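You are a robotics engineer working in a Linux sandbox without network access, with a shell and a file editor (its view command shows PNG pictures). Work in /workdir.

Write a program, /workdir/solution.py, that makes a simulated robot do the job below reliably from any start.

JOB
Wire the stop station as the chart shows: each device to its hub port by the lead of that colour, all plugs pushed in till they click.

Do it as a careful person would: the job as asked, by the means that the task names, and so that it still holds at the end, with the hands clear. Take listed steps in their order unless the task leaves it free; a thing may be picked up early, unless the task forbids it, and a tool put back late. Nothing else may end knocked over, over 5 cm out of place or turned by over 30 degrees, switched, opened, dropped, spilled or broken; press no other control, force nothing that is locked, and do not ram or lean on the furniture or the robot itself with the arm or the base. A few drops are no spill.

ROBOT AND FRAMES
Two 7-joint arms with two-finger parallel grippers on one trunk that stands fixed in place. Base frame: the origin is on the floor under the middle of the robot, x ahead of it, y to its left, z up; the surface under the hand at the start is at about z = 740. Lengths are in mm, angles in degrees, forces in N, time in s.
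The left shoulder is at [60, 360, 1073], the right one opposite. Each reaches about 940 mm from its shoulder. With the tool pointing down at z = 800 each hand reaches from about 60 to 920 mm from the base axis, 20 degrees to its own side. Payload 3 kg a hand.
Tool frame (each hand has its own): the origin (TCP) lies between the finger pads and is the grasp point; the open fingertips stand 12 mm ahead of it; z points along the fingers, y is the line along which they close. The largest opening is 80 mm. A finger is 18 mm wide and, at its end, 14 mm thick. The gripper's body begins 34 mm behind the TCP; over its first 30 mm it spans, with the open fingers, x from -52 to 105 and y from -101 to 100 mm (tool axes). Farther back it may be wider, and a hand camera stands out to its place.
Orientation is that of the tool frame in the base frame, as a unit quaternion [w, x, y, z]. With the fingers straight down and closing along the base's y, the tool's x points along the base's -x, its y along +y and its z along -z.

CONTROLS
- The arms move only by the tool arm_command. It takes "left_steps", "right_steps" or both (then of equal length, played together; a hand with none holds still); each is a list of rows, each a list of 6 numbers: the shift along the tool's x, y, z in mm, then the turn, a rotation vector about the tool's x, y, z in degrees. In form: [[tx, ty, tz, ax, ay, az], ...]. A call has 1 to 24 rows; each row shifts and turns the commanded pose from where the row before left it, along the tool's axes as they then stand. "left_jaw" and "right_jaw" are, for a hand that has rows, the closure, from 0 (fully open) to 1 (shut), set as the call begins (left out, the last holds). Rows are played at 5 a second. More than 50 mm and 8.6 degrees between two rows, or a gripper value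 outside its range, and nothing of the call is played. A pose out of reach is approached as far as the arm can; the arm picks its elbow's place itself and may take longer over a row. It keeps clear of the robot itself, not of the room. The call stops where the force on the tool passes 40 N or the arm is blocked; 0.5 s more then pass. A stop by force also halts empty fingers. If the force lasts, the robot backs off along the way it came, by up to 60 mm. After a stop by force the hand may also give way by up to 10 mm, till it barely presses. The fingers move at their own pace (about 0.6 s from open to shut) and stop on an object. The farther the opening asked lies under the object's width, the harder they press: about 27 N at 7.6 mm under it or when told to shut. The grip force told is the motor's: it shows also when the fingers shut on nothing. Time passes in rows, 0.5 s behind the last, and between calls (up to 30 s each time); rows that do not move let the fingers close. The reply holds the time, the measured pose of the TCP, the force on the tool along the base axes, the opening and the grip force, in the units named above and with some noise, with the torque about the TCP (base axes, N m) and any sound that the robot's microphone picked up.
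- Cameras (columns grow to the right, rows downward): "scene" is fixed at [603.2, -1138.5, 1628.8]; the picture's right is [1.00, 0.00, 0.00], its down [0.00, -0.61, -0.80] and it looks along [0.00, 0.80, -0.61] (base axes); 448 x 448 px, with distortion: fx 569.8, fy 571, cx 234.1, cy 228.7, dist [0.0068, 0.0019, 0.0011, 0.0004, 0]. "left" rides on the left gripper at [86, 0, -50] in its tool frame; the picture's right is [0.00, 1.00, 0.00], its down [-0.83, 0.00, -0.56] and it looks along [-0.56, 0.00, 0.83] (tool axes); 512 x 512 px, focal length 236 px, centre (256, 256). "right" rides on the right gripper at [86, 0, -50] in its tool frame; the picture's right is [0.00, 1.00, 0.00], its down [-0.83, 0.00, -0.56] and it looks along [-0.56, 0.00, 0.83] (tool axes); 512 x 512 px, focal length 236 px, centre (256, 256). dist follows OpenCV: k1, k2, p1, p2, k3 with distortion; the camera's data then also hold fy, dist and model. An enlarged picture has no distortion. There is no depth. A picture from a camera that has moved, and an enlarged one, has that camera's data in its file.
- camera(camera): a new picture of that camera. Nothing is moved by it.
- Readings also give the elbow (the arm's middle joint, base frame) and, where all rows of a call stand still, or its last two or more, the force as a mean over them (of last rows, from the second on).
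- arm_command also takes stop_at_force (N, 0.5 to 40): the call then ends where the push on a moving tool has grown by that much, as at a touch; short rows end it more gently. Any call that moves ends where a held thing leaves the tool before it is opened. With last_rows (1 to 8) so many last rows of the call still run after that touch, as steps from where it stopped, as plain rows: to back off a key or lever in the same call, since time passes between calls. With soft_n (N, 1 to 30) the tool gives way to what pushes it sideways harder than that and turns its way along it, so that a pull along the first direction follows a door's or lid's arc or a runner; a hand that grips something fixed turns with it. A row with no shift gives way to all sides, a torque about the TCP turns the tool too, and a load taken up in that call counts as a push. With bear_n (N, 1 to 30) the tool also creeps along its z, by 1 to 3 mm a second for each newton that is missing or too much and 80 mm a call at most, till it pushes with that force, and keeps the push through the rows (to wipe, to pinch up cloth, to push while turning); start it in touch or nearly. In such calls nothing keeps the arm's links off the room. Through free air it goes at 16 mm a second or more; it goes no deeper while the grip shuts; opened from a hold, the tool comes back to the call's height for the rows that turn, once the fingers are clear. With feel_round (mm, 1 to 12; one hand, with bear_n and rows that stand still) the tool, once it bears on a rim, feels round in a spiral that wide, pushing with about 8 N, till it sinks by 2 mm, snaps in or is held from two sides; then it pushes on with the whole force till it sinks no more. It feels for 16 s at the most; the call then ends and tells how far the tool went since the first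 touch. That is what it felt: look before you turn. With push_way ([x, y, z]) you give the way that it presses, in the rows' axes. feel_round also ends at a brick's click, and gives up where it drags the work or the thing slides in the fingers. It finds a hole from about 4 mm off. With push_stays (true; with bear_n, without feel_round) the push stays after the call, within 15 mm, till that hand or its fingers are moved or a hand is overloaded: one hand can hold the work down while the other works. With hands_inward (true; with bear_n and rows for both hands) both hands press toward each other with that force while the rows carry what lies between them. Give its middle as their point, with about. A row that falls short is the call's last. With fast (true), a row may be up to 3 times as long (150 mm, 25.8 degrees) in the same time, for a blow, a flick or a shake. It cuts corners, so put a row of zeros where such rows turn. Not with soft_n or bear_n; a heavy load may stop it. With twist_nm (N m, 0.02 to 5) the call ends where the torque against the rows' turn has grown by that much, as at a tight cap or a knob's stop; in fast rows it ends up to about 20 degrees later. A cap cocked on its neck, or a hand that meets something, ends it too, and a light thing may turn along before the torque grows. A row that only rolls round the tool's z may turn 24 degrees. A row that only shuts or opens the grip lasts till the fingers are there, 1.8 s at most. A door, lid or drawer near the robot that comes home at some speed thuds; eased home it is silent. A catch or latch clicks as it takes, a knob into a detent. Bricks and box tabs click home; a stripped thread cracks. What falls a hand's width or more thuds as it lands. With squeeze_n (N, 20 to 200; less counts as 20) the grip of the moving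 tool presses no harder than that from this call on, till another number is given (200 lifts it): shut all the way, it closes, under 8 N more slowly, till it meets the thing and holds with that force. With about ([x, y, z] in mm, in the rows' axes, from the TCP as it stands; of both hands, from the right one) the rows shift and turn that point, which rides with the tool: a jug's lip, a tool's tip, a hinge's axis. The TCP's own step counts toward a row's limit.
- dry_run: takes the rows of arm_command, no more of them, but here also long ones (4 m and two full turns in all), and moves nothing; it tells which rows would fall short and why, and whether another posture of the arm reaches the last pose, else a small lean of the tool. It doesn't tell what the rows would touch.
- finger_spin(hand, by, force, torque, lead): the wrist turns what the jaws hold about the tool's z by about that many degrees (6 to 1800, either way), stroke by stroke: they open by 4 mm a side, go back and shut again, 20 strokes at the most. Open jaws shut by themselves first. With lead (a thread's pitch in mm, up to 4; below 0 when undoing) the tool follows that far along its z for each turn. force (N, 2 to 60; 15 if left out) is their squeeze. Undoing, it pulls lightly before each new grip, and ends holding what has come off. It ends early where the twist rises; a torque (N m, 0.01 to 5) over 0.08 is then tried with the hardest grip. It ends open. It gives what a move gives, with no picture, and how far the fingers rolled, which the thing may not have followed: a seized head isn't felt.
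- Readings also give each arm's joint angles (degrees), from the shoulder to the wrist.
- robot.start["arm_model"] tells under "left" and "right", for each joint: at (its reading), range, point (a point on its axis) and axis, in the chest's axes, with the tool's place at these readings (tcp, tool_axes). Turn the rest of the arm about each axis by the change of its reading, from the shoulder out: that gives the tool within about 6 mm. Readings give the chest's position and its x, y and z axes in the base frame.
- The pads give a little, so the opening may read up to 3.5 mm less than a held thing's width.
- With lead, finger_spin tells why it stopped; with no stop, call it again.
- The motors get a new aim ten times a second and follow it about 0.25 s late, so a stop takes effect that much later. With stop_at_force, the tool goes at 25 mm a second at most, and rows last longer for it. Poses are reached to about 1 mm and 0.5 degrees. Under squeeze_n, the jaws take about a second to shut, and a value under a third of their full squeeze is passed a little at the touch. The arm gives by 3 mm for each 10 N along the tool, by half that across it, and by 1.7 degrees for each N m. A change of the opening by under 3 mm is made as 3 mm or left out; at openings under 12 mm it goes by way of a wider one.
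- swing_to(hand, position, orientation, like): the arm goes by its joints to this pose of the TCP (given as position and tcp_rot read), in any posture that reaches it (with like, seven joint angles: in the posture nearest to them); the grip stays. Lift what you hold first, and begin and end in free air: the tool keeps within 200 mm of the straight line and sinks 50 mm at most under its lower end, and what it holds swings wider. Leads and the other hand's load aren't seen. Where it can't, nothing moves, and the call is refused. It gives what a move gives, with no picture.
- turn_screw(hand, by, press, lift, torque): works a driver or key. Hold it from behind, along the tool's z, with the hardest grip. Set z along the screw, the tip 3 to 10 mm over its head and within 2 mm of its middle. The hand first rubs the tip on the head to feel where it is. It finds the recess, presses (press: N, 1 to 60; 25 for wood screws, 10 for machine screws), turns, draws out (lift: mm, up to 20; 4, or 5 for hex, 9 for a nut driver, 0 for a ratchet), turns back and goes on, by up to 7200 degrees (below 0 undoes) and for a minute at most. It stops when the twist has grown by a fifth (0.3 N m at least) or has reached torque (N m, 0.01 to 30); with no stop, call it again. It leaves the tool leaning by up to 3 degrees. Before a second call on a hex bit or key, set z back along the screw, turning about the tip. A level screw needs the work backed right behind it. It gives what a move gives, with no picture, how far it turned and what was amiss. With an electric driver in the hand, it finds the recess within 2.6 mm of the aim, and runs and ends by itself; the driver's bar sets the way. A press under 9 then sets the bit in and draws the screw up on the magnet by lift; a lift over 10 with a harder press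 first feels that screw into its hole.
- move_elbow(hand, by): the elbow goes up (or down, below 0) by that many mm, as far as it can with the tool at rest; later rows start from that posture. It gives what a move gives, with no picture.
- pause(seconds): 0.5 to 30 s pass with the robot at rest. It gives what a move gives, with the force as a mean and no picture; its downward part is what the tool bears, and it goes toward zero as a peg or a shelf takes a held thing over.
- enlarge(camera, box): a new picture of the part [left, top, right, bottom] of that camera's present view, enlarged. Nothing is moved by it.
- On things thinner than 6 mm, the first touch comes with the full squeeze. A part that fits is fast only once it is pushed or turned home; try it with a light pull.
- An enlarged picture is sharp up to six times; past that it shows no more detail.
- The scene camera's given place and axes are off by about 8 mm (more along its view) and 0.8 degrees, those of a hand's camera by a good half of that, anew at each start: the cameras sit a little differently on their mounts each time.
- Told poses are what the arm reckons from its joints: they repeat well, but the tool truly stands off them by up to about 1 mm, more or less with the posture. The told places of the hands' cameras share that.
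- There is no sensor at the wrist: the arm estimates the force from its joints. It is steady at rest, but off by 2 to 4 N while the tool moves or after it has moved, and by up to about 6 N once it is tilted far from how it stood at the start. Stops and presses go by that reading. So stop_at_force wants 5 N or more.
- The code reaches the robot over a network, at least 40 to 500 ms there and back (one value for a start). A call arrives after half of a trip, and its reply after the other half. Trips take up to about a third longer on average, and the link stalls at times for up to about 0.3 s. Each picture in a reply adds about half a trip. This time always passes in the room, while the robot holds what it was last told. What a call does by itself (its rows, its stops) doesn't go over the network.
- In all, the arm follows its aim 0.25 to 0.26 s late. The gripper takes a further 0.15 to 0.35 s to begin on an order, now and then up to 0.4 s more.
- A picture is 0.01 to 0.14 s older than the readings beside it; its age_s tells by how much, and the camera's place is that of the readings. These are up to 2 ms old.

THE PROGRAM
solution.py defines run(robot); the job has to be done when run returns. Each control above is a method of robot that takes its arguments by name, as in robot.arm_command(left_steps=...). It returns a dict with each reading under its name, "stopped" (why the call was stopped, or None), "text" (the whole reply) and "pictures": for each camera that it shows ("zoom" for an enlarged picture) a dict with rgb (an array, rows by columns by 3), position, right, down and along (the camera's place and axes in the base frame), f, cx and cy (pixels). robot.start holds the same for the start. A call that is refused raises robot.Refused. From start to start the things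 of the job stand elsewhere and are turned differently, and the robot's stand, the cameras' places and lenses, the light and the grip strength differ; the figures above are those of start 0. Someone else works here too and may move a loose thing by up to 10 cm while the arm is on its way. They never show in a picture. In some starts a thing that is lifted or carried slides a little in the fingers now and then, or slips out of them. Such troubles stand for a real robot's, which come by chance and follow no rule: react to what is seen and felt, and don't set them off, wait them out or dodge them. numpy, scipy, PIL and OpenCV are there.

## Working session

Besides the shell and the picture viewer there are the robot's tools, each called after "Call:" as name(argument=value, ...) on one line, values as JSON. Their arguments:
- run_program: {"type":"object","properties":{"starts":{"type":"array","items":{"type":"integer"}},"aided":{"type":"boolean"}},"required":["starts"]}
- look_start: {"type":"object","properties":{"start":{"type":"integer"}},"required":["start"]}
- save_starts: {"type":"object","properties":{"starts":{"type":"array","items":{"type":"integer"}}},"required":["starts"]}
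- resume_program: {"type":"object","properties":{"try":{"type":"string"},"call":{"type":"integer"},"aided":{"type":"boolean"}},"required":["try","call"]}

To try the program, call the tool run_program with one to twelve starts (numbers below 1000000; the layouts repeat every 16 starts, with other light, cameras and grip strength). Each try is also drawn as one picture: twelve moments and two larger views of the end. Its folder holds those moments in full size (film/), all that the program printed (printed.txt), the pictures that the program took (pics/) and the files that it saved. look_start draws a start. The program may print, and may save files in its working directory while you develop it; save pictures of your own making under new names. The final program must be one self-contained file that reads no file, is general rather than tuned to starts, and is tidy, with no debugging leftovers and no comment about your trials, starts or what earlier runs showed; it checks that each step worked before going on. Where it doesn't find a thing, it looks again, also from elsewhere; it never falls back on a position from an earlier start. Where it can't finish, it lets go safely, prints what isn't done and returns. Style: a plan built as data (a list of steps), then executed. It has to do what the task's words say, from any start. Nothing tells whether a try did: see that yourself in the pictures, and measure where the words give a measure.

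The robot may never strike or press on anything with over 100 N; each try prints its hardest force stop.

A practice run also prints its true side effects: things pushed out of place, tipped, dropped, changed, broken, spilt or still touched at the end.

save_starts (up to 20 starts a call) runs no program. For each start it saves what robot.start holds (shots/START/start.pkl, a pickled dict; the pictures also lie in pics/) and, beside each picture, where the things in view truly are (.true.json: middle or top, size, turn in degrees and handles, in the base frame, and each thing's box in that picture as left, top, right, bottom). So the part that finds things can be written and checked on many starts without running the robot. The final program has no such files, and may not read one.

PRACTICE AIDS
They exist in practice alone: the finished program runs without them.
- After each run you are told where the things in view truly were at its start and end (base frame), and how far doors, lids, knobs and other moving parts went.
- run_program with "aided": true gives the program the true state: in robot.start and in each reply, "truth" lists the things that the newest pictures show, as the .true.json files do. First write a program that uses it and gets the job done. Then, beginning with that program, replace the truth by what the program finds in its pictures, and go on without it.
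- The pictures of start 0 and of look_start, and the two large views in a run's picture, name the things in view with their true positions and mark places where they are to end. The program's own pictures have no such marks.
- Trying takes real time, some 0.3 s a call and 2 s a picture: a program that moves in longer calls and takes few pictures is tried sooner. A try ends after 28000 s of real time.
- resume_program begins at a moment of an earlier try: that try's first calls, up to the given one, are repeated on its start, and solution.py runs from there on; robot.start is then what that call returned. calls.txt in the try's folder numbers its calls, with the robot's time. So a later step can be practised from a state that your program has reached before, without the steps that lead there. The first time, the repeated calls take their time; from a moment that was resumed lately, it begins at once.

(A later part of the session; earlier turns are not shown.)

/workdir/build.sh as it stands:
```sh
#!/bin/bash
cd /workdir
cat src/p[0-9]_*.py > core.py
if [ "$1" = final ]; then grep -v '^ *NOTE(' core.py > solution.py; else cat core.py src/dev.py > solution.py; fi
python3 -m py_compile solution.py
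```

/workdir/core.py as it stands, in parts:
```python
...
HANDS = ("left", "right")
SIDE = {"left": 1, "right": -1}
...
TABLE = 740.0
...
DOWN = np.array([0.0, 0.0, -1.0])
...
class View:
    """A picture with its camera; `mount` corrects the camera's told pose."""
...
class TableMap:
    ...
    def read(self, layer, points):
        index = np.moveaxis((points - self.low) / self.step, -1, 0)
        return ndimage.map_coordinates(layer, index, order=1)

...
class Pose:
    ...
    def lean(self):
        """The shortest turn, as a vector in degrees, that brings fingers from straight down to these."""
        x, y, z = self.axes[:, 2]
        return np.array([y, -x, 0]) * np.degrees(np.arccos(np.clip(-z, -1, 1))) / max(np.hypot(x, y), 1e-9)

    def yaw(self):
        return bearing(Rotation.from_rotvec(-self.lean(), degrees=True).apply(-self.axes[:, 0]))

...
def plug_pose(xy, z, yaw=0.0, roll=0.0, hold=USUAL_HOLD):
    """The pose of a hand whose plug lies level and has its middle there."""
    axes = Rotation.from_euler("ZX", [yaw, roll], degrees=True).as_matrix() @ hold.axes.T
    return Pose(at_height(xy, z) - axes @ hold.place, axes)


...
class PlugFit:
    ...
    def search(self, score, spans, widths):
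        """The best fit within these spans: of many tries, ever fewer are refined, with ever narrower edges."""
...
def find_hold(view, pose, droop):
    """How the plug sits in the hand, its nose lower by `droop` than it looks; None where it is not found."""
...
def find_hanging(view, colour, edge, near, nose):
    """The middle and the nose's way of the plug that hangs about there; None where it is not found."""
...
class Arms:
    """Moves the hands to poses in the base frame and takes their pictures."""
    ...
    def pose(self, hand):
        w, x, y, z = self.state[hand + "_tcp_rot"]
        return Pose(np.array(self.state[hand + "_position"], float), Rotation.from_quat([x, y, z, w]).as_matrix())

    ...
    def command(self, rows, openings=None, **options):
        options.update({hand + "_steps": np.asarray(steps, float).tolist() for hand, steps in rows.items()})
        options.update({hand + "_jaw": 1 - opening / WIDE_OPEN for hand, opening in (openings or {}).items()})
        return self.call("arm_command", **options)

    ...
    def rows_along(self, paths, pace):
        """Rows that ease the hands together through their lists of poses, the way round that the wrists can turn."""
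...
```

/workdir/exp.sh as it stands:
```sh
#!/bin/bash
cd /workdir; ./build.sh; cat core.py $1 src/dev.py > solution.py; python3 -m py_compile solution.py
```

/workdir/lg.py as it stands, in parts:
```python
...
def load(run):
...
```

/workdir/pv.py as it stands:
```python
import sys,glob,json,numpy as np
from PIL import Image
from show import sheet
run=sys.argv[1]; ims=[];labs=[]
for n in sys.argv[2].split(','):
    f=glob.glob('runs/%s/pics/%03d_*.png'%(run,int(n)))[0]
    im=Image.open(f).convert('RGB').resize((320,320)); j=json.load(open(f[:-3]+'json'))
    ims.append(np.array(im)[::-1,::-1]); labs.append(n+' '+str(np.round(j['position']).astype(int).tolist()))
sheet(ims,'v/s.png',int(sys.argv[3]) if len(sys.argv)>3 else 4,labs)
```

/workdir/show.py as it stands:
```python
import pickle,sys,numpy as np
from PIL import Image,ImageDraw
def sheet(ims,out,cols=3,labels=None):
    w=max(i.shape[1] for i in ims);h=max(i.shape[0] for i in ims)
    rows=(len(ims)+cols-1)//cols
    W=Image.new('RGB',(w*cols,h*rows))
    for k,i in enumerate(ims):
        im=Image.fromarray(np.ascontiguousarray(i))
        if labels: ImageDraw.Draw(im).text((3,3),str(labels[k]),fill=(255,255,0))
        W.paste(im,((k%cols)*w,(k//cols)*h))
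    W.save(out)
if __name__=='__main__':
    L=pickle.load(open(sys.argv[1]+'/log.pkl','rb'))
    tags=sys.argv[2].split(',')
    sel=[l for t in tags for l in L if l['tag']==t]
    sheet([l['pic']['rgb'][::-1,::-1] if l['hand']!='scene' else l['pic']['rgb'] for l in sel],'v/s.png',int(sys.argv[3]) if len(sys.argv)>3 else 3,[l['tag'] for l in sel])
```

View /workdir/v/s.png

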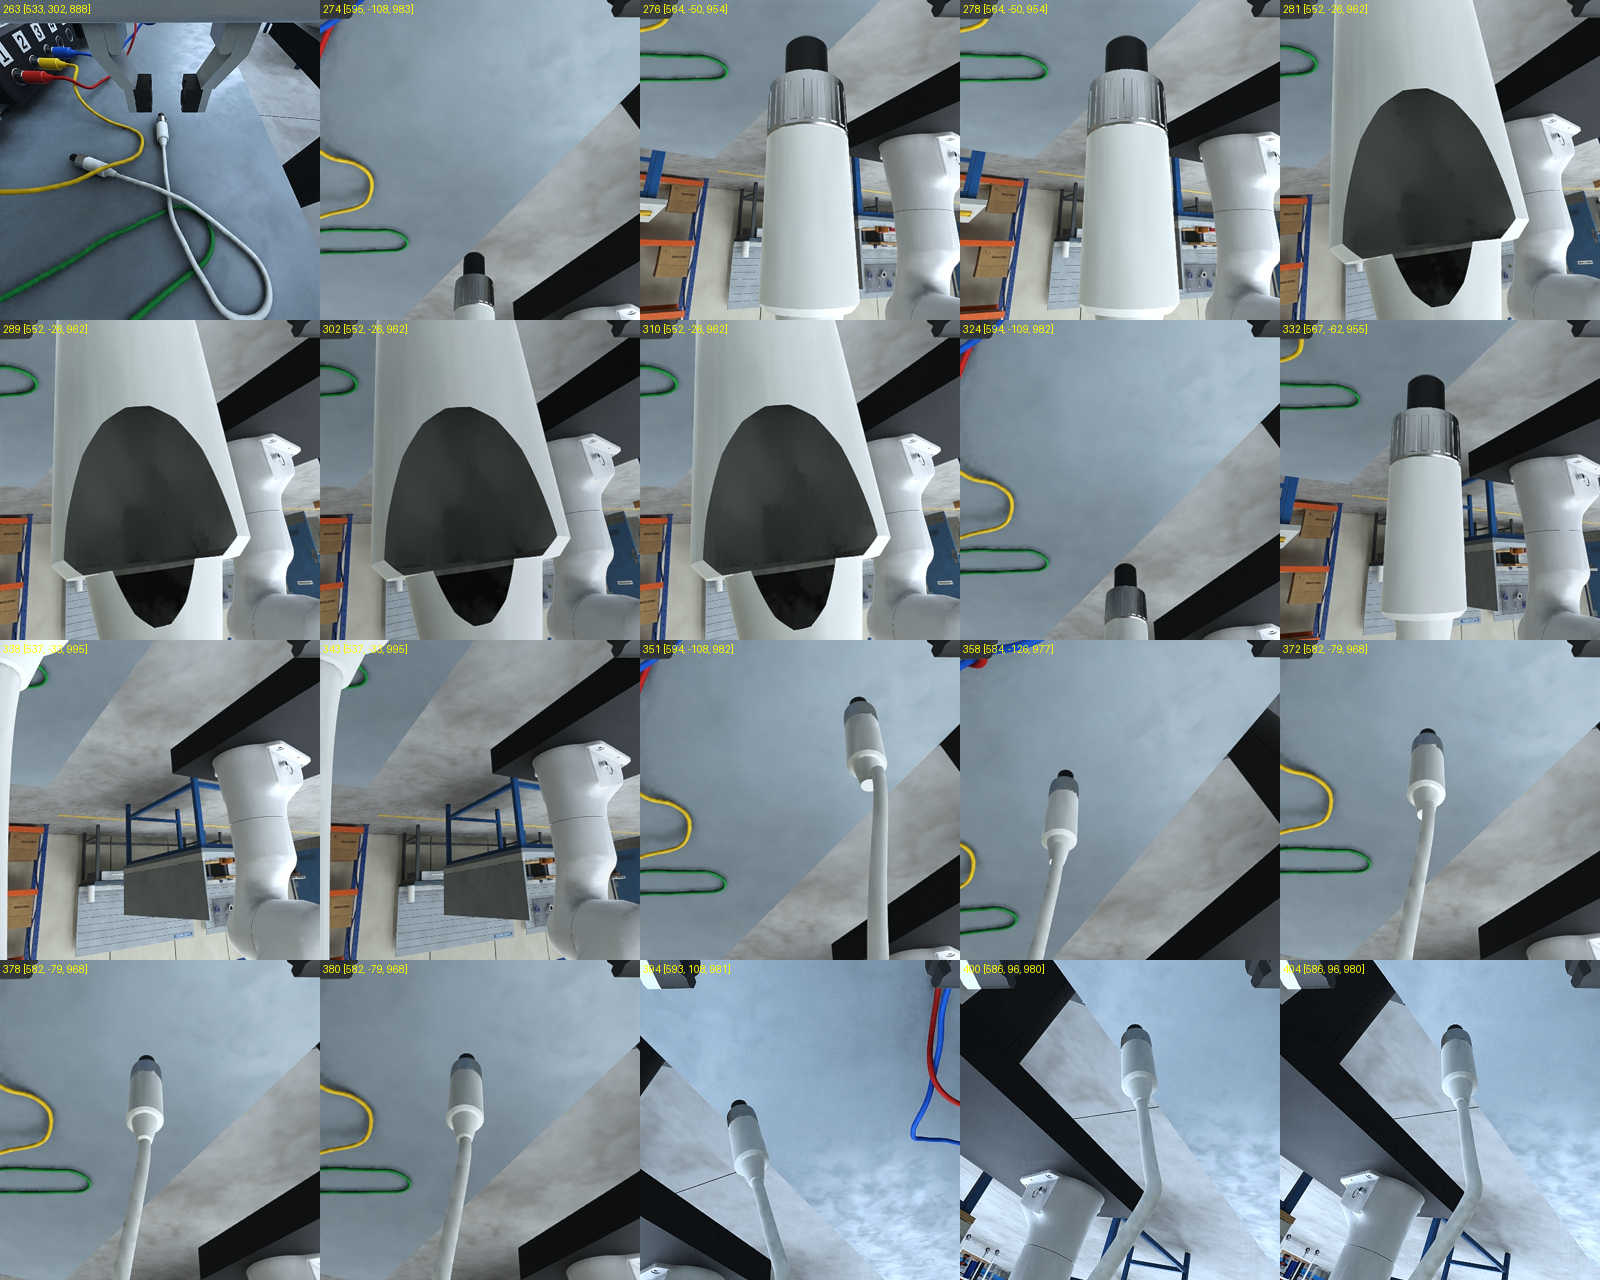

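```bash
cd /workdir && cat src/dev.py && cat > e44.py <<'E'
def run(robot):
    arms = Arms.__new__(Arms); arms.robot, arms.state, arms.tugs = robot, robot.start, 0
    arms.mounts = {hand: np.zeros(6) for hand in HANDS}
    arms.shoulders = {h: np.array([60, 360 * SIDE[h], 1073.0]) for h in HANDS}
    def show(tag):
        rep = arms.state
        for h in HANDS:
            print(tag, h[0], rep["t"], rep[h + "_position"], "yaw %.0f" % arms.pose(h).yaw(), "F", rep[h + "_wrist_force"], "T", rep[h + "_wrist_torque"], "q", rep[h + "_joint angles"], "el", rep[h + "_elbow"], rep[h + "_width"])
        if rep.get("stopped"): print(rep["stopped"])
    show("start")
    robot.camera(camera="scene")
    heights = {hand: 0.45 * arms.pose(hand).place[2] + 0.55 * (TABLE + 170) for hand in HANDS}
    sides = {hand: plug_pose((745 - 130, side * 140), heights[hand]) for hand, side in SIDE.items()}
    rows = arms.rows_along({"left": [sides["left"]]}, 25.0)["left"]
    print(len(rows), sides["left"].place)
    for a, b in ((0, 6), (6, 10), (10, 12), (12, 14), (14, 16), (16, 18), (18, 20), (20, 24)):
        if a >= len(rows): break
        rep = arms.command({"left": rows[a:b]}); show(b)
        if b in (10, 14, 16, 18): robot.camera(camera="scene")
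        if rep["stopped"]: break
    robot.camera(camera="scene"); robot.camera(camera="left"); robot.camera(camera="right")
E
./exp.sh e44.py
```

```text
# ---- development wrapper (not part of the final program)
import pickle as _pk, time as _time, traceback as _tb
_LOG = []
_OUT = open("trace.txt", "w")
np.set_printoptions(precision=1, suppress=True, linewidth=200)


def _say(*a):
    print(*a, file=_OUT, flush=True)


def _fmt(x):
    if isinstance(x, Plug):
        return "plug(%.0f,%.0f,%.0f deg,%.2f)" % (*x.place, x.yaw, x.score)
    if isinstance(x, Way):
        return "%s %s %.1f tail %d at %s %.0f %s" % ("cord" if x.tail else "take", x.hand, x.cost, x.tail, x.grip.place[:2].round(), x.grip.yaw(), _fmt(x.plug) if x.plug else "BLIND open %.0f" % x.opening)
    if isinstance(x, dict) and x and isinstance(next(iter(x.values())), Planner):
        return "\n" + "\n".join("      %s %s buried %d" % (c, [_fmt(p) + str(len(p.cord)) for p in pl.lead.plugs], pl.lead.buried) for c, pl in x.items())
    return str(x)


def NOTE(*a):
    _say("  #", *[_fmt(x) for x in a])
    if a and isinstance(a[0], str) and a[0]:
        _Spy.step = a[0]


_find_hanging = find_hanging


def find_hanging(view, colour, edge, near, nose):
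    found = _find_hanging(view, colour, edge, near, nose)
    ps = [t for t in _LOG[-1]["truth"] or [] if t["name"].startswith(colour + " plug")]
    if ps:
        t = min(ps, key=lambda t: np.linalg.norm(t["centre"] - near))
        _LOG[-1]["hang"] = dict(colour=colour, near=near, nose=nose, spread=60, true=t, fit=found)
        NOTE("", "HANG", view.hand, colour, np.array(t["centre"]) - near, t["tilt"], "err", found and found[0] - t["centre"], found and round(np.degrees(np.arccos(-found[1][2])) - t["tilt"]))
    return found


class _Spy:
    step = ""

    def __init__(s, r):
        s._r, s.start, s.Refused, s.n, s.state = r, r.start, r.Refused, 0, r.start
        s.truth = None

    def __getattr__(s, name):
        def call(**k):
            s.n += 1
            rep = getattr(s._r, name)(**k)
            if name in ("camera", "enlarge"):
                _LOG.append(dict(tag="%d %s" % (s.n, s.step), n=s.n, hand=k["camera"], pic=next(iter(rep["pictures"].values())), truth=rep.get("truth"),
                                 state={a: b for a, b in s.state.items() if a not in ("pictures", "arm_model")}, box=k.get("box")))
                _say(s.n, name, k["camera"])
            elif "left_position" in rep:
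                s.state = rep
                for h in HANDS:
                    if h + "_steps" in k or k.get("hand") == h:
                        held = ""
                        if rep.get("truth") and 5 < rep[h + "_width"] < 20:
                            w, x, y, z = rep[h + "_tcp_rot"]; R = (Rotation.from_quat([x, y, z, w]).as_matrix() * [-1, 1, -1]) @ Rotation.from_euler("y", PITCH, degrees=True).as_matrix()
                            for t in rep["truth"]:
                                d = np.array(t["centre"]) - rep[h + "_position"]
                                if "plug" in t["name"] and np.linalg.norm(d) < 25:
                                    held += " held %s tilt %s" % (d @ R, t.get("tilt"))
                        _say(s.n, "t", rep["t"], h[0], rep[h + "_position"], "F", rep[h + "_wrist_force"], "w", rep[h + "_width"], held, (rep["stopped"] or "")[:150], rep.get("heard", ""))
                if "out of reach" in rep["text"] or "would" in rep["text"]:
                    _say("SHORT", [l for l in rep["text"].split("\n") if "reach" in l or "would" in l], rep["left_joint angles"], rep["right_joint angles"])
            return rep
        return call


_run = run


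def run(robot):
    spy = _Spy(robot)
    try:
        _run(spy)
    except Exception:
        _say(_tb.format_exc())
        raise
    finally:
        _pk.dump(_LOG, open("log.pkl", "wb"))
```

Call:
resume_program(try="056_start404", call=339)

```text
start 404: the program ran to its end; ended at 697 s after 8 calls; force stops 1, the hardest at 46 N; side effects: ss white lead a is still touched; ss white lead is still touched; picture: runs/057_start404/film.png
truly, at the start (base frame, mm): yellow lead middle [501.0, -167.0, 743.0]; yellow plug middle [620.0, -188.0, 747.0], turned -112.0 degrees; yellow plug middle [600.0, -236.0, 747.0], turned -112.0 degrees; green lead middle [566.0, 315.0, 743.0]; green plug middle [650.0, 399.0, 747.0], turned -58.0 degrees; green plug middle [680.0, 358.0, 747.0], turned -58.0 degrees; red lead middle [487.0, -253.0, 743.0]; red plug middle [601.0, -292.0, 747.0], turned -122.0 degrees; red plug middle [574.0, -337.0, 747.0], turned -122.0 degrees; blue lead middle [591.0, -3.0, 743.0]; blue plug middle [711.0, 11.0, 747.0], turned -96.0 degrees; blue plug middle [705.0, -41.0, 747.0], turned -96.0 degrees; white lead middle [516.0, 254.0, 747.0]; white plug middle [625.0, 210.0, 747.0], turned 72.0 degrees; white plug middle [593.0, 172.0, 748.0], turned 37.0 degrees
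truly, at the end (base frame, mm): yellow lead middle [633.0, 186.0, 764.0]; yellow plug middle [727.0, 275.0, 785.0], turned -90.0 degrees; yellow plug middle [727.0, 75.0, 785.0], turned 90.0 degrees; green lead middle [565.0, 316.0, 743.0]; green plug middle [650.0, 399.0, 747.0], turned -58.0 degrees; green plug middle [680.0, 357.0, 748.0], turned -58.0 degrees; red lead middle [653.0, -14.0, 772.0]; red plug middle [726.0, 115.0, 785.0], turned -88.0 degrees; red plug middle [727.0, -130.0, 785.0], turned 90.0 degrees; blue lead middle [632.0, -91.0, 785.0]; blue plug middle [726.0, -205.0, 785.0], turned 89.0 degrees; blue plug middle [727.0, 35.0, 785.0], turned -89.0 degrees; white lead middle [584.0, 39.0, 1014.0]; white plug middle [546.0, 2.0, 861.0], turned 124.0 degrees; white plug middle [666.0, 139.0, 1048.0], turned -95.0 degrees
start l 691.7 [575.8, -0.6, 1220.3] yaw -0 F [-1.3, 0.2, -1.0] T [-0.13, -0.29, -0.14] q [-16.3, 27.0, 68.8, 77.7, -24.6, 91.7, 49.4] el [245.2, 334.0, 1341.0] 3.0
start r 691.7 [547.5, -3.2, 870.5] yaw -58 F [-4.2, 1.4, -2.1] T [-0.15, -0.17, -0.51] q [-36.6, 72.4, 64.4, 108.8, 14.4, 51.2, 61.3] el [355.1, -486.1, 1133.9] 14.1
12 [ 606.   140.  1057.6]
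6 l 693.7 [591.0, 69.8, 1138.9] yaw -0 F [-1.5, -1.9, -1.6] T [0.15, -0.33, -0.02] q [-44.5, 12.7, 79.7, 106.9, -20.4, 63.6, 41.9] el [177.1, 361.0, 1378.1] 3.0
6 r 693.7 [547.5, -3.2, 870.5] yaw -58 F [-3.2, 1.5, -1.3] T [-0.17, -0.18, -0.47] q [-36.6, 72.5, 64.4, 108.8, 14.4, 51.2, 61.3] el [355.1, -486.1, 1133.9] 14.1
10 l 695.1 [602.9, 124.1, 1076.9] yaw -0 F [-1.1, -1.8, -1.7] T [0.02, -0.22, 0.0] q [-64.8, 6.4, 90.9, 122.4, -20.6, 42.8, 38.3] el [149.1, 355.3, 1387.1] 3.0
10 r 695.1 [547.9, -3.3, 870.2] yaw -58 F [-3.2, 1.5, -1.9] T [-0.22, -0.08, -0.41] q [-36.6, 72.5, 64.4, 108.7, 14.4, 51.2, 61.3] el [355.1, -486.1, 1133.9] 14.1
12 l 696.4 [606.5, 141.0, 1058.3] yaw 0 F [-0.7, -2.3, -1.6] T [0.18, -0.22, 0.0] q [-65.3, 6.7, 89.3, 125.8, -24.7, 37.7, 40.4] el [150.9, 360.1, 1386.8] 3.0
12 r 696.4 [547.9, -3.2, 870.3] yaw -58 F [-3.6, 2.3, -2.2] T [-0.23, -0.03, -0.47] q [-36.6, 72.5, 64.4, 108.7, 14.4, 51.2, 61.3] el [355.1, -486.1, 1133.9] 14.1
```

```bash
cd /workdir && ./build.sh final && md5sum solution.py old/solution_056.py && cat > t63.py <<'E'
import json,glob,sys,time,numpy as np
from PIL import Image
import core
from core import *
np.set_printoptions(precision=0,suppress=True,linewidth=200)
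core.NOTE=lambda *a: print('   ',*a[2:])
def view(run,n,hand):
    f=glob.glob('runs/%s/pics/%03d_*.png'%(run,n))[0]; j=json.load(open(f[:-3]+'json')); j['rgb']=np.array(Image.open(f).convert('RGB'))
    return View(j,hand,np.zeros(6))
if __name__=='__main__':
    for n in (274,276,278,324,326,328,330,332,334,351):
        v=view('056_start404',n,'right'); print(n,v.place,v.axes[2]*100)
        for rise in (0,70,110):
            t=time.time(); find_hanging(v,'white',400,np.array([530,0,875.0+rise]),DOWN)
    print(time.time()-t)
E
python3 t63.py
```

```text
b01b933bc079410c824a1903a0fbc9a6  solution.py
b01b933bc079410c824a1903a0fbc9a6  old/solution_056.py
274 [ 595. -108.  983.] [-30.  50. -81.]
    (array([497.,  68., 877.]), array([-0.,  1., -1.])) 83.01967307057332 79.90676
    (array([536.,  -2., 935.]), array([-0.,  0., -1.])) 77.34497974780668 65.48999
    (array([540.,  -8., 939.]), array([-0.,  0., -1.])) 71.15160418535407 63.99936
276 [564. -50. 954.] [-44.  80. -40.]
    (array([532.,   1., 941.]), array([-0.,  0., -1.])) 75.16940382269723 65.09236
    (array([538.,  -6., 943.]), array([-0.,  0., -1.])) 96.85109295162172 79.325226
    (array([538.,  -6., 943.]), array([-0.,  0., -1.])) 92.40393769312848 79.17313
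278 [564. -50. 954.] [-44.  80. -40.]
    (array([530.,   4., 934.]), array([ 0., -0., -1.])) 79.26171067499736 67.32544
    (array([539.,  -8., 944.]), array([-0.,  0., -1.])) 94.79635242478861 77.619774
    (array([538.,  -6., 943.]), array([-0.,  0., -1.])) 91.70679690589965 78.462265
324 [ 594. -109.  982.] [-29.  51. -81.]
    (array([497.,  51., 878.]), array([-0.,  1., -1.])) 83.70018279724243 79.78958
    (array([538., -16., 938.]), array([-0.,  0., -1.])) 76.30670818624759 65.20716
    (array([539., -18., 939.]), array([-0.,  0., -1.])) 71.68661986787593 64.94818
326 [567. -62. 955.] [-46.  79. -41.]
    (array([539.,  10., 929.]), array([-0.,  0., -1.])) 73.33862143401085 62.93075
    (array([540.,   3., 943.]), array([ 0.,  0., -1.])) 96.38297876474248 79.03222
    (array([540.,   2., 943.]), array([ 0.,  0., -1.])) 91.72975822533995 78.80992
328 [567. -62. 955.] [-46.  79. -41.]
    (array([539.,  -2., 942.]), array([ 0., -0., -1.])) 80.4068877425837 69.201485
    (array([541.,  -6., 943.]), array([-0.,  0., -1.])) 100.43092734365919 83.074036
    (array([541.,  -5., 944.]), array([ 0., -0., -1.])) 92.15964073361917 78.88926
330 [567. -62. 955.] [-46.  79. -41.]
    (array([504.,  21., 944.]), array([ 0., -0., -1.])) 78.70728656926626 69.7049
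    (array([540.,  -8., 943.]), array([-0.,  0., -1.])) 97.40224903286753 80.100044
    (array([540.,  -8., 944.]), array([-0.,  0., -1.])) 93.29272784423725 80.24767
332 [567. -62. 955.] [-46.  79. -41.]
    (array([533.,  -1., 936.]), array([ 0., -0., -1.])) 79.59616452606215 67.6149
    (array([540., -10., 943.]), array([-0.,  0., -1.])) 97.6254882765277 80.29494
    (array([540., -11., 942.]), array([-0.,  0., -1.])) 92.25077414143216 79.840645
334 [567. -62. 955.] [-46.  79. -41.]
    (array([535.,  -2., 937.]), array([ 0.,  0., -1.])) 80.90456819499336 68.888824
    (array([540., -10., 943.]), array([-0.,  0., -1.])) 98.77973241054495 81.500595
    (array([540., -10., 943.]), array([-0.,  0., -1.])) 94.14774613034437 81.14849
351 [ 594. -108.  982.] [-30.  50. -81.]
    (array([538., -66., 876.]), array([-0., -0., -1.])) 94.38228810138808 73.55719
    (array([525., -31., 942.]), array([-1.,  1., -0.])) 78.08865187654295 73.24947
    (array([534., -40., 949.]), array([-1.,  1., -0.])) 70.94649658841028 70.50717
1.2544176578521729
```

```bash
cd /workdir && for s in 400 405; do echo == $s; awk '{printf "%s:%s:%s ", $1,$2,substr($4,1,3)}' runs/056_start$s/calls.txt | fold -w 220; echo; done | cut -c1-220 | head -90
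```

```text
== 400
1:1.2:arm 2:1.6:cam 3:2.0:cam 4:5.9:swi 5:10.2:swi 6:12.7:arm 7:13.0:cam 8:13.4:cam 9:15.7:arm 10:15.9:cam 11:16.3:cam 12:18.4:arm 13:18.7:cam 14:19.2:cam 15:20.5:arm 16:22.1:arm 17:22.4:cam 18:22.8:cam 19:25.1:arm 20:27
.1:arm 21:27.4:cam 22:27.7:cam 23:30.0:arm 24:30.2:cam 25:30.6:cam 26:31.0:enl 27:31.4:enl 28:31.8:enl 29:32.2:enl 30:32.7:enl 31:33.1:enl 32:33.5:enl 33:33.9:enl 34:34.3:enl 35:34.7:enl 36:37.0:arm 37:37.3:cam 38:37.7:c
am 39:38.4:enl 40:41.5:enl 41:46.4:arm 42:46.7:cam 43:47.1:cam 44:51.0:swi 45:54.5:swi 46:59.5:arm 47:59.8:cam 48:61.8:arm 49:64.2:arm 50:65.5:arm 51:82.8:arm 52:84.4:arm 53:89.4:arm 54:93.5:arm 55:101.3:pau 56:102.6:arm
 57:103.0:enl 58:105.8:arm 59:106.2:enl 60:108.9:pau 61:109.1:enl 62:112.2:pau 63:112.5:enl 64:116.2:pau 65:116.5:enl 66:119.3:pau 67:119.6:enl 68:122.8:pau 69:123.1:enl 70:126.7:pau 71:127.0:enl 72:129.8:arm 73:130.1:en
l 74:132.8:pau 75:133.1:enl 76:136.4:pau 77:136.7:enl 78:140.1:arm 79:141.7:arm 80:147.1:arm 81:149.7:arm 82:155.0:arm 83:168.4:arm 84:172.6:arm 85:176.6:arm 86:184.4:pau 87:185.8:arm 88:186.0:enl 89:188.8:arm 90:189.0:e
nl 91:191.8:pau 92:192.0:enl 93:194.6:arm 94:194.8:enl 95:197.6:pau 96:197.9:enl 97:201.0:pau 98:201.3:enl 99:204.6:arm 100:206.2:arm 101:209.4:arm 102:222.0:arm 103:227.6:arm 104:227.9:enl 105:230.2:arm 106:230.5:enl 10
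7:232.8:arm 108:237.9:arm 109:239.3:arm 110:240.8:arm 111:243.4:arm 112:244.6:arm 113:246.0:arm 114:246.3:enl 115:248.7:arm 116:253.1:arm 117:254.4:arm 118:256.0:arm 119:256.9:arm 120:259.9:arm 121:260.2:cam 122:260.6:ca
m 123:262.6:arm 124:262.8:cam 125:263.2:cam 126:264.7:swi 127:269.5:arm 128:269.8:cam 129:272.1:arm 130:274.5:arm 131:275.9:arm 132:293.3:arm 133:295.3:arm 134:297.4:arm 135:301.6:arm 136:309.3:pau 137:310.7:arm 138:311.
0:enl 139:313.8:arm 140:314.1:enl 141:316.8:pau 142:317.0:enl 143:320.1:pau 144:320.4:enl 145:324.1:pau 146:324.5:enl 147:327.2:pau 148:327.5:enl 149:330.6:pau 150:330.8:enl 151:334.2:pau 152:334.6:enl 153:337.1:pau 154:
337.4:enl 155:340.4:pau 156:340.7:enl 157:343.6:arm 158:343.9:enl 159:346.6:pau 160:346.8:enl 161:349.9:pau 162:350.2:enl 163:353.4:arm 164:355.1:arm 165:358.3:arm 166:371.6:arm 167:376.4:arm 168:376.8:enl 169:379.1:arm 
170:379.4:enl 171:381.8:arm 172:386.6:arm 173:388.0:arm 174:389.7:arm 175:392.3:arm 176:393.4:arm 177:394.8:arm 178:395.0:enl 179:397.4:arm 180:401.9:arm 181:403.2:arm 182:404.9:arm 183:405.9:arm 184:408.3:arm 185:408.6:
cam 186:408.9:cam 187:410.9:arm 188:411.1:cam 189:411.5:cam 190:415.6:arm 191:415.9:cam 192:417.9:arm 193:420.2:arm 194:421.8:arm 195:436.1:arm 196:439.3:arm 197:443.4:arm 198:451.2:pau 199:452.6:arm 200:452.9:enl 201:45
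6.0:arm 202:456.3:enl 203:459.1:pau 204:459.4:enl 205:462.1:arm 206:462.4:enl 207:465.2:pau 208:465.4:enl 209:468.7:pau 210:468.9:enl 211:472.4:arm 212:474.0:arm 213:478.5:arm 214:481.3:arm 215:486.7:arm 216:499.9:arm 21
7:503.6:arm 218:507.7:arm 219:515.5:pau 220:516.9:arm 221:517.1:enl 222:519.9:arm 223:520.2:enl 224:522.8:pau 225:523.1:enl 226:526.2:pau 227:526.5:enl 228:530.0:pau 229:530.2:enl 230:533.0:pau 231:533.2:enl 232:535.9:ar
m 233:536.2:enl 234:538.8:pau 235:539.1:enl 236:542.1:pau 237:542.4:enl 238:545.7:arm 239:547.3:arm 240:550.5:arm 241:560.3:arm 242:567.5:arm 243:567.8:enl 244:570.0:arm 245:570.3:enl 246:572.7:arm 247:577.5:arm 248:578.
9:arm 249:580.5:arm 250:583.0:arm 251:584.1:arm 252:585.4:arm 253:585.7:enl 254:587.9:arm 255:605.5:arm 256:607.3:arm 257:608.2:arm 258:608.5:enl 259:611.1:arm 260:628.9:arm 261:630.6:arm 262:631.6:arm 263:631.9:enl 264:
634.4:arm 265:652.2:arm 266:654.0:arm 267:655.7:arm 268:657.1:arm 269:658.7:arm 270:662.4:arm 271:665.0:arm 272:666.6:arm 273:669.0:arm 274:670.3:arm 275:673.3:arm 276:690.5:arm 277:692.0:arm 278:697.6:arm 279:699.2:arm 
280:703.2:arm 281:711.0:pau 282:712.3:arm 283:712.6:enl 284:715.2:arm 285:715.4:enl 286:718.0:pau 287:718.3:enl 288:720.8:arm 289:721.1:enl 290:723.6:pau 291:723.9:enl 292:726.7:pau 293:727.0:enl 294:729.9:arm 295:731.7:
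arm 296:735.3:arm 297:747.5:arm 298:752.3:arm 299:752.6:enl 300:754.8:arm 301:755.0:enl 302:757.2:arm 303:762.3:arm 304:763.5:arm 305:765.0:arm 306:767.6:arm 307:768.5:arm 308:769.9:arm 309:770.1:enl 310:772.5:arm 311:77
7.1:arm 312:778.5:arm 313:780.0:arm 314:781.1:arm 315:783.9:arm 316:784.2:cam 317:784.5:cam 318:786.6:arm 319:786.8:cam 320:787.3:cam 321:791.5:swi 322:793.1:swi 323:796.3:arm 324:796.6:cam 325:798.8:arm 326:801.3:arm 32
7:802.6:arm 328:820.0:arm 329:822.0:arm 330:827.5:arm 331:829.5:arm 332:833.5:arm 333:841.2:pau 334:842.6:arm 335:842.9:enl 336:845.7:arm 337:846.0:enl 338:848.6:pau 339:848.9:enl 340:851.4:arm 341:851.7:enl 342:854.2:pa
u 343:854.4:enl 344:857.4:pau 345:857.7:enl 346:860.8:arm 347:862.5:arm 348:865.7:arm 349:878.5:arm 350:883.2:arm 351:883.5:enl 352:885.7:arm 353:886.0:enl 354:888.3:arm 355:893.0:arm 356:894.2:arm 357:895.7:arm 358:898.
8:arm 359:899.9:arm 360:901.3:arm 361:901.5:enl 362:904.0:arm 363:908.4:arm 364:909.8:arm 365:911.4:arm 366:912.4:arm 367:915.0:arm 368:915.3:cam 369:915.6:cam 370:917.9:arm 371:918.2:cam 372:918.6:cam 373:922.3:swi 374:
925.8:arm 375:926.0:cam 376:928.3:arm 377:930.6:arm 378:932.0:arm 379:949.7:arm 380:953.4:arm 381:958.9:arm 382:962.1:arm 383:966.1:arm 384:973.8:pau 385:975.2:arm 386:975.5:enl 387:978.3:arm 388:978.6:enl 389:981.3:pau 
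390:981.7:enl 391:984.8:pau 392:985.1:enl 393:988.9:pau 394:989.1:enl 395:992.1:pau 396:992.4:enl 397:995.2:arm 398:995.5:enl 399:998.5:pau 400:998.8:enl 401:1002.1:pau 402:1002.4:enl 403:1006.5:arm 404:1008.1:arm 405:10
11.2:arm 406:1024.0:arm 407:1028.2:arm 408:1028.5:enl 409:1030.8:arm 410:1031.2:enl 411:1033.6:arm 412:1039.7:arm 413:1040.9:arm 414:1042.4:arm 415:1045.0:arm 416:1046.0:arm 417:1047.4:arm 418:1047.8:enl 419:1050.3:arm 4
20:1054.9:arm 421:1056.1:arm 422:1057.7:arm 423:1058.8:arm 424:1060.9:arm 425:1061.2:cam 426:1061.7:cam 427:1064.2:arm 428:1066.0:arm 429:1067.7:arm 430:1070.0:arm 431:1071.2:arm 432:1073.5:arm 433:1074.9:arm 434:1076.5:
arm 435:1078.7:arm 436:1080.3:arm 437:1082.6:arm 438:1084.0:arm 439:1086.4:arm 440:1087.7:arm 441:1089.3:arm 442:1092.9:arm 443:1097.4:arm 444:1099.1:arm 445:1101.4:arm 446:1103.3:arm 447:1105.9:arm 448:1107.2:arm 449:11
08.8:arm 450:1111.3:arm 451:1112.9:arm 452:1115.3:arm 453:1116.6:arm 454:1119.2:arm 455:1120.4:arm 456:1122.0:arm 457:1122.9:arm 458:1125.9:arm 459:1126.2:cam 460:1126.5:cam 
== 405
1:1.4:arm 2:1.4:cam 3:1.5:cam 4:5.4:swi 5:9.1:swi 6:11.3:arm 7:11.4:cam 8:11.5:cam 9:13.5:arm 10:13.5:cam 11:13.6:cam 12:15.4:arm 13:15.4:cam 14:15.6:cam 15:16.5:arm 16:17.9:arm 17:17.9:cam 18:18.0:cam 19:20.4:arm 20:22.
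1:arm 21:22.2:cam 22:22.2:cam 23:24.0:arm 24:24.1:cam 25:24.2:cam 26:24.3:enl 27:24.4:enl 28:24.5:enl 29:24.6:enl 30:24.6:enl 31:24.7:enl 32:24.9:enl 33:25.0:enl 34:25.1:enl 35:25.1:enl 36:26.9:arm 37:26.9:cam 38:27.0:ca
m 39:27.4:enl 40:30.0:enl 41:34.6:arm 42:34.6:cam 43:34.7:cam 44:37.9:swi 45:43.3:arm 46:43.4:cam 47:45.3:arm 48:47.5:arm 49:48.6:arm 50:65.7:arm 51:67.5:arm 52:69.5:arm 53:73.3:arm 54:80.8:pau 55:82.0:arm 56:82.0:enl 57
:85.4:arm 58:85.5:enl 59:88.1:pau 60:88.1:enl 61:91.0:pau 62:91.0:enl 63:94.3:pau 64:94.3:enl 65:96.9:pau 66:96.9:enl 67:100.0:pau 68:100.0:enl 69:102.3:arm 70:102.4:enl 71:104.8:pau 72:104.9:enl 73:107.7:pau 74:107.7:en
l 75:110.8:pau 76:110.9:enl 77:114.0:arm 78:115.7:arm 79:118.7:arm 80:131.8:arm 81:137.2:arm 82:137.2:enl 83:139.2:arm 84:139.2:enl 85:141.4:arm 86:146.2:arm 87:147.2:arm 88:148.5:arm 89:150.9:arm 90:151.8:arm 91:152.9:a
rm 92:153.0:enl 93:155.0:arm 94:159.3:arm 95:160.3:arm 96:161.7:arm 97:162.4:arm 98:164.6:arm 99:164.6:cam 100:164.7:cam 101:166.5:arm 102:166.5:cam 103:166.6:cam 104:167.9:swi 105:172.1:arm 106:172.1:cam 107:174.1:arm 1
08:176.2:arm 109:177.4:arm 110:194.4:arm 111:196.3:arm 112:201.4:arm 113:205.2:arm 114:212.7:pau 115:213.9:arm 116:213.9:enl 117:217.2:arm 118:217.2:enl 119:219.6:pau 120:219.7:enl 121:222.6:pau 122:222.6:enl 123:225.8:p
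au 124:225.9:enl 125:228.2:pau 126:228.2:enl 127:230.9:pau 128:230.9:enl 129:234.0:pau 130:234.1:enl 131:236.5:arm 132:236.6:enl 133:238.9:pau 134:239.0:enl 135:241.7:pau 136:241.7:enl 137:244.6:arm 138:246.1:arm 139:249
.1:arm 140:261.6:arm 141:265.5:arm 142:265.6:enl 143:267.5:arm 144:267.5:enl 145:269.5:arm 146:273.8:arm 147:275.0:arm 148:276.3:arm 149:278.7:arm 150:279.8:arm 151:281.0:arm 152:281.0:enl 153:283.1:arm 154:287.7:arm 155
:288.8:arm 156:290.2:arm 157:291.0:arm 158:294.2:arm 159:294.3:cam 160:294.4:cam 161:297.4:arm 162:297.4:cam 163:297.5:cam 164:301.1:swi 165:305.9:arm 166:305.9:cam 167:307.9:arm 168:310.1:arm 169:311.2:arm 170:328.5:arm
 171:330.4:arm 172:335.7:arm 173:337.1:arm 174:341.6:arm 175:349.1:pau 176:350.3:arm 177:350.3:enl 178:353.1:arm 179:353.1:enl 180:355.6:pau 181:355.6:enl 182:357.9:arm 183:358.0:enl 184:360.4:pau 185:360.4:enl 186:363.3
:pau 187:363.4:enl 188:366.5:arm 189:368.1:arm 190:371.0:arm 191:383.7:arm 192:387.6:arm 193:387.7:enl 194:389.7:arm 195:389.8:enl 196:391.8:arm 197:396.4:arm 198:397.4:arm 199:398.8:arm 200:401.4:arm 201:402.3:arm 202:4
03.6:arm 203:403.7:enl 204:406.0:arm 205:410.4:arm 206:411.3:arm 207:412.7:arm 208:414.2:arm 209:416.2:arm 210:416.2:cam 211:416.3:cam 212:418.4:arm 213:418.5:cam 214:418.6:cam 215:422.0:swi 216:425.6:arm 217:425.7:cam 2
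18:427.6:arm 219:429.8:arm 220:430.9:arm 221:448.1:arm 222:450.0:arm 223:453.4:arm 224:457.1:arm 225:464.7:pau 226:465.8:arm 227:465.9:enl 228:468.7:arm 229:468.7:enl 230:471.1:pau 231:471.1:enl 232:473.1:arm 233:473.2:e
nl 234:475.6:pau 235:475.6:enl 236:478.3:pau 237:478.3:enl 238:481.1:arm 239:482.5:arm 240:485.4:arm 241:498.4:arm 242:505.3:arm 243:505.4:enl 244:507.3:arm 245:507.4:enl 246:509.6:arm 247:514.1:arm 248:515.3:arm 249:516
.6:arm 250:519.0:arm 251:519.7:arm 252:521.2:arm 253:521.2:enl 254:523.3:arm 255:527.0:arm 256:528.1:arm 257:529.6:arm 258:530.6:arm 259:533.9:arm 260:533.9:cam 261:534.0:cam 262:536.4:arm 263:536.5:cam 264:536.6:cam 265
:537.9:swi 266:539.1:swi 267:542.7:arm 268:542.8:cam 269:544.4:arm 270:546.5:arm 271:547.5:arm 272:564.4:arm 273:565.3:arm 274:568.1:arm 275:571.8:arm 276:579.4:pau 277:580.5:arm 278:580.6:enl 279:583.1:arm 280:583.2:enl
 281:585.5:pau 282:585.5:enl 283:587.4:arm 284:587.5:enl 285:589.8:pau 286:589.9:enl 287:592.6:pau 288:592.6:enl 289:595.5:arm 290:597.1:arm 291:602.2:arm 292:605.0:arm 293:610.2:arm 294:623.6:arm 295:628.0:arm 296:631.7
:arm 297:639.3:pau 298:640.4:arm 299:640.5:enl 300:643.1:arm 301:643.1:enl 302:645.4:pau 303:645.4:enl 304:647.6:arm 305:647.7:enl 306:650.1:pau 307:650.1:enl 308:652.9:pau 309:653.0:enl 310:655.9:arm 311:657.5:arm 312:6
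58.6:arm 313:660.0:arm 314:663.7:arm 315:666.3:arm 316:670.0:arm 317:677.6:pau 318:678.7:arm 319:678.8:enl 320:681.4:arm 321:681.5:enl 322:683.9:pau 323:683.9:enl 324:686.1:arm 325:686.1:enl 326:688.5:pau 327:688.5:enl 3
28:691.2:pau 329:691.3:enl 330:694.0:arm 331:695.6:arm 332:699.1:arm 333:703.8:arm 334:705.8:arm 335:707.2:arm 336:709.7:arm 337:715.5:arm 338:719.6:arm 339:723.4:arm 340:730.9:pau 341:732.1:arm 342:732.1:enl 343:734.8:a
rm 344:734.9:enl 345:737.0:pau 346:737.1:enl 347:739.1:arm 348:739.1:enl 349:741.3:pau 350:741.4:enl 351:744.0:pau 352:744.0:enl 353:746.6:arm 354:748.4:arm 355:752.5:arm 356:763.5:arm 357:770.3:arm 358:770.4:enl 359:772
.3:arm 360:772.3:enl 361:774.1:arm 362:778.5:arm 363:779.5:arm 364:780.9:arm 365:783.3:arm 366:784.4:arm 367:785.6:arm 368:785.6:enl 369:787.6:arm 370:791.8:arm 371:792.9:arm 372:794.3:arm 373:795.0:arm 374:797.8:arm 375
:797.9:cam 376:798.0:cam 377:800.6:arm 378:802.1:arm 379:803.5:arm 380:805.6:arm 381:806.6:arm 382:808.8:arm 383:809.9:arm 384:811.3:arm 385:812.8:arm 386:814.2:arm 387:816.3:arm 388:817.5:arm 389:819.7:arm 390:820.7:arm
 391:822.0:arm 392:823.2:arm 393:824.5:arm 394:826.7:arm 395:827.8:arm 396:830.0:arm 397:831.1:arm 398:832.5:arm 399:834.2:arm 400:835.6:arm 401:837.7:arm 402:838.9:arm 403:841.2:arm 404:842.3:arm 405:843.7:arm 406:847.1
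:arm 407:849.7:arm 408:851.2:arm 409:853.3:arm 410:854.5:arm 411:856.6:arm 412:857.7:arm 413:859.1:arm 414:860.8:arm 415:862.2:arm 416:864.4:arm 417:865.5:arm 418:867.6:arm 419:868.8:arm 420:870.3:arm 421:871.7:arm 422:8
73.0:arm 423:875.0:arm 424:876.1:arm 425:878.4:arm 426:879.6:arm 427:881.1:arm 428:882.6:arm 429:884.0:arm 430:886.1:arm 431:887.3:arm 432:889.3:arm 433:890.5:arm 434:891.9:arm 435:892.8:arm 436:895.1:arm 437:895.2:cam 4
38:895.3:cam 
```

```bash
cd /workdir && python3 - <<'E'
import glob,re,numpy as np
first=[];second=[]
for f in sorted(glob.glob('runs/04[39]_*/trace.txt')+glob.glob('runs/05[23]_*/trace.txt')):
    col=None;state=0;ls=open(f).read().split('\n'); fits=[]
    for l in ls:
        m=re.search(r'WAY (\w+)',l)
        if m: col=m.group(1)
        if l.strip()=='# catch_plug': fits=[];first.append((f[5:17],col,fits))
        if 'FIT' in l:
            nums=re.findall(r'-?\d+\.?\d*',l.split('FIT')[1]); fits.append([float(x) for x in nums])
first=[x for x in first if x[2]]
for col in ('white','red','green','blue','yellow'):
    s=np.array([x[2][0][6] for x in first if x[1]==col]); s2=np.array([x[2][1][6] for x in first if x[1]==col and len(x[2])>1]);s3=np.array([x[2][-1][6] for x in first if x[1]==col])
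    print(col,len(s),np.sort(s)[:10].round(),np.median(s).round(),'| second',np.sort(s2)[:5].round(),np.median(s2).round(),'| last',np.sort(s3)[:5].round())
z=np.array([x[2][-1][2] for x in first]); print('heights',np.sort(z)[:5],np.sort(z)[-10:])
d=np.array([np.linalg.norm(np.subtract(x[2][0][:3],x[2][-1][:3])) for x in first]); print('first-last',np.percentile(d,[50,90,99,100]))
for x in first:
    if x[2][0][6]<88: print(x[0],x[1],np.round(x[2][0]),np.round(x[2][-1]),len(x[2]))
E
```

```text
white 56 [53. 53. 54. 57. 79. 84. 85. 86. 87. 87.] 90.0 | second [52. 53. 55. 59. 87.] 97.0 | last [53. 54. 55. 57. 89.]
red 46 [ 96.  98.  99.  99.  99.  99.  99.  99.  99. 100.] 101.0 | second [ 97.  98. 101. 102. 103.] 107.0 | last [102. 105. 105. 105. 106.]
green 43 [54. 57. 62. 72. 94. 95. 96. 96. 96. 96.] 99.0 | second [58. 58. 59. 91. 93.] 104.0 | last [ 56.  57.  58. 100. 102.]
blue 52 [93. 94. 96. 96. 96. 96. 96. 96. 97. 97.] 99.0 | second [86. 96. 97. 99. 99.] 105.0 | last [103. 103. 103. 103. 103.]
yellow 53 [93. 94. 94. 95. 95. 95. 95. 95. 95. 96.] 99.0 | second [ 78.  93.  99. 100. 100.] 105.0 | last [101. 102. 103. 103. 104.]
heights [863.6 866.  866.3 867.8 868.2] [899.6 900.7 905.  908.  914.6 924.7 931.7 940.2 940.2 943.6]
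first-last [ 2.97151968 27.49339335 38.85249686 45.04997225]
043_start111 white [555.  -9. 876.   0.  -0.  -1.  87.  73.] [555. -10. 877.   0.  -0.  -1.  98.  75.] 6
043_start112 white [563.  -3. 899.   0.   0.  -1.  79.  73.] [563.  -6. 900.   0.   0.  -1.  94.  72.] 6
043_start112 white [574.  17. 884.  -0.  -0.  -1.  84.  74.] [580.  30. 885.  -0.  -0.  -1.  91.  73.] 6
049_start300 white [575.  -7. 875.   0.  -0.  -1.  86.  70.] [576.  -8. 876.   0.  -0.  -1.  96.  74.] 6
049_start326 white [503.  -5. 874.   0.  -0.  -1.  87.  71.] [530.  -8. 872.   0.  -0.  -1.  99.  73.] 6
049_start346 white [527.  -7. 875.   0.  -0.  -1.  87.  70.] [528.  -8. 876.   0.  -0.  -1.  98.  73.] 6
049_start352 white [570.  19. 893.  -0.   0.  -1.  87.  74.] [570.  18. 894.  -0.   0.  -1.  89.  72.] 6
052_start357 white [525.  -6. 874.   0.  -0.  -1.  85.  71.] [526.  -8. 876.   0.  -0.  -1.  89.  74.] 6
052_start396 white [607.  -9. 873.   0.  -0.  -1.  87.  72.] [580. -10. 875.   0.  -0.  -1.  92.  75.] 10
053_start375 white [471.  -7. 907.  -1.  -0.  -0.  53.  49.] [478.  37. 915.  -0.  -0.  -1.  54.  46.] 18
053_start375 white [500.   6. 930.  -0.   1.  -0.  54.  53.] [514. -14. 940.  -0.  -0.  -1.  55.  45.] 18
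053_start375 white [516. -16. 940.  -0.  -0.  -1.  57.  47.] [515. -16. 940.  -0.  -0.  -1.  57.  47.] 18
053_start375 white [473.  -6. 908.  -1.   0.  -0.  53.  49.] [473.  -7. 908.  -1.  -0.  -0.  53.  49.] 18
053_start375 white [515. -11. 879.  -0.  -0.  -1.  87.  69.] [516. -12. 880.  -0.  -0.  -1.  97.  73.] 6
053_start375 green [476.  60. 893.  -0.   1.  -1.  54.  72.] [473.  65. 890.  -0.   1.  -1.  56.  75.] 18
053_start375 green [521.   6. 934.  -0.   0.  -1.  62.  69.] [508.  25. 925.   0.   0.  -1.  58.  59.] 18
053_start375 green [514.  16. 930.  -0.   0.  -1.  57.  58.] [516.  13. 932.  -0.   0.  -1.  57.  58.] 18
053_start375 green [518.   0. 932.  -0.   0.  -1.  72.  72.] [520.  -4. 944.  -0.   0.  -1. 103.  78.] 6
```

```bash
cd /workdir && ls runs/056_start400/pics | grep png | tr '\n' ' ' | sed 's/.png//g; s/_zoom/z/g; s/_left/l/g; s/_right/r/g' | fold -w 220
```

```text
000l 000r 000_scene 002l 003r 009l 010r 012l 013r 016l 017r 020l 021r 025l 026r 028l 030r 031z 032z 033z 034z 035z 036z 037z 038z 039z 040z 043l 044r 045z 046z 049l 050r 055r 070z 072z 075z 077z 080z 082z 085z 087z 090z 
092z 094z 110z 112z 114z 117z 119z 121z 129z 131z 140z 148l 149r 151l 152r 156r 168z 170z 172z 174z 176z 179z 181z 183z 185z 187z 189z 192z 194z 201z 203z 212z 219l 220r 222l 223r 226l 236z 238z 240z 242z 245z 247z 259z 
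261z 263z 266z 268z 270z 272z 274z 276z 283z 285z 293z 299z 304z 326z 328z 330z 332z 334z 336z 343z 345z 354z 361l 362r 364l 365r 369l 381z 383z 385z 387z 389z 391z 398z 400z 408z 416l 417r 419l 420r 423r 435z 437z 439z 
441z 443z 445z 447z 449z 451z 458z 460z 468z 475l 476r 510l 511r 
```

```bash
cd /workdir && nproc && sed -i 's/resize((320,320))/resize((400,400))/' pv.py && python3 pv.py 056_start400 276,283,285,293,299,304,343,354 4 && cat > t64.py <<'E'
import json,glob,sys,time,numpy as np
import core
from core import *
from t63 import view
np.set_printoptions(precision=1,suppress=True,linewidth=200)
core.NOTE=lambda *a: print('   ',*a[2:])
def pose_of(v):
    # tool axes from the told camera axes
    C=np.array([[0,1,0],[-0.83,0,-0.56],[-0.56,0,0.83]]); C/=np.linalg.norm(C,axis=1,keepdims=True)
    R=v.told_axes.T@C
    return Pose(v.told_place-R@np.array([86,0,-50.]),R)
for n in (283,285,293,299,304,343,345,354):
    v=view('056_start400',n,'left'); p=pose_of(v); print(n,p.place,p.lean(),round(p.yaw(),1)); find_hold(v,p,0)
E
python3 t64.py
```

```text
2
283 [675.1 -20.1 836.8] [  0.1 -19.9   0. ] 0.5
    [ 11.7   0.4 -11.    1.3   0.1] 69.47373
285 [ 682.8 -279.1  801.1] [  0.1 -20.    0. ] 0.1
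    [14.6  0.9 -9.8  1.4 -0.1] 66.566895
293 [684.8 -45.8 799.5] [  0.1 -20.3   0. ] -0.0
    [ 11.9   0.4 -11.3   0.9   0.3] 72.801796
299 [682.4 -46.5 803.2] [ -0.1 -13.6   0. ] -0.6
    [  9.3   1.4 -15.  -13.6   3.6] 72.35511
304 [679.5 -45.3 806.8] [ -0.9 -29.1   0. ] -3.7
    [  5.8   0.7 -13.9 -11.9   1.6] 70.35006
343 [674.7 -20.7 837.3] [  0.1 -20.3   0. ] -0.1
    [ 4.7  0.2 -4.1 -0.4  0.1] 66.0521
345 [ 682.7 -278.2  801.6] [  0.1 -20.2   0. ] -0.1
    [ 19.5   0.9 -10.6   4.7  -0.2] 70.81213
354 [684.6 -46.3 800. ] [ -0.3 -20.2   0. ] -0.0
    [ 4.7  0.4 -4.1  0.   0.6] 73.90897
```

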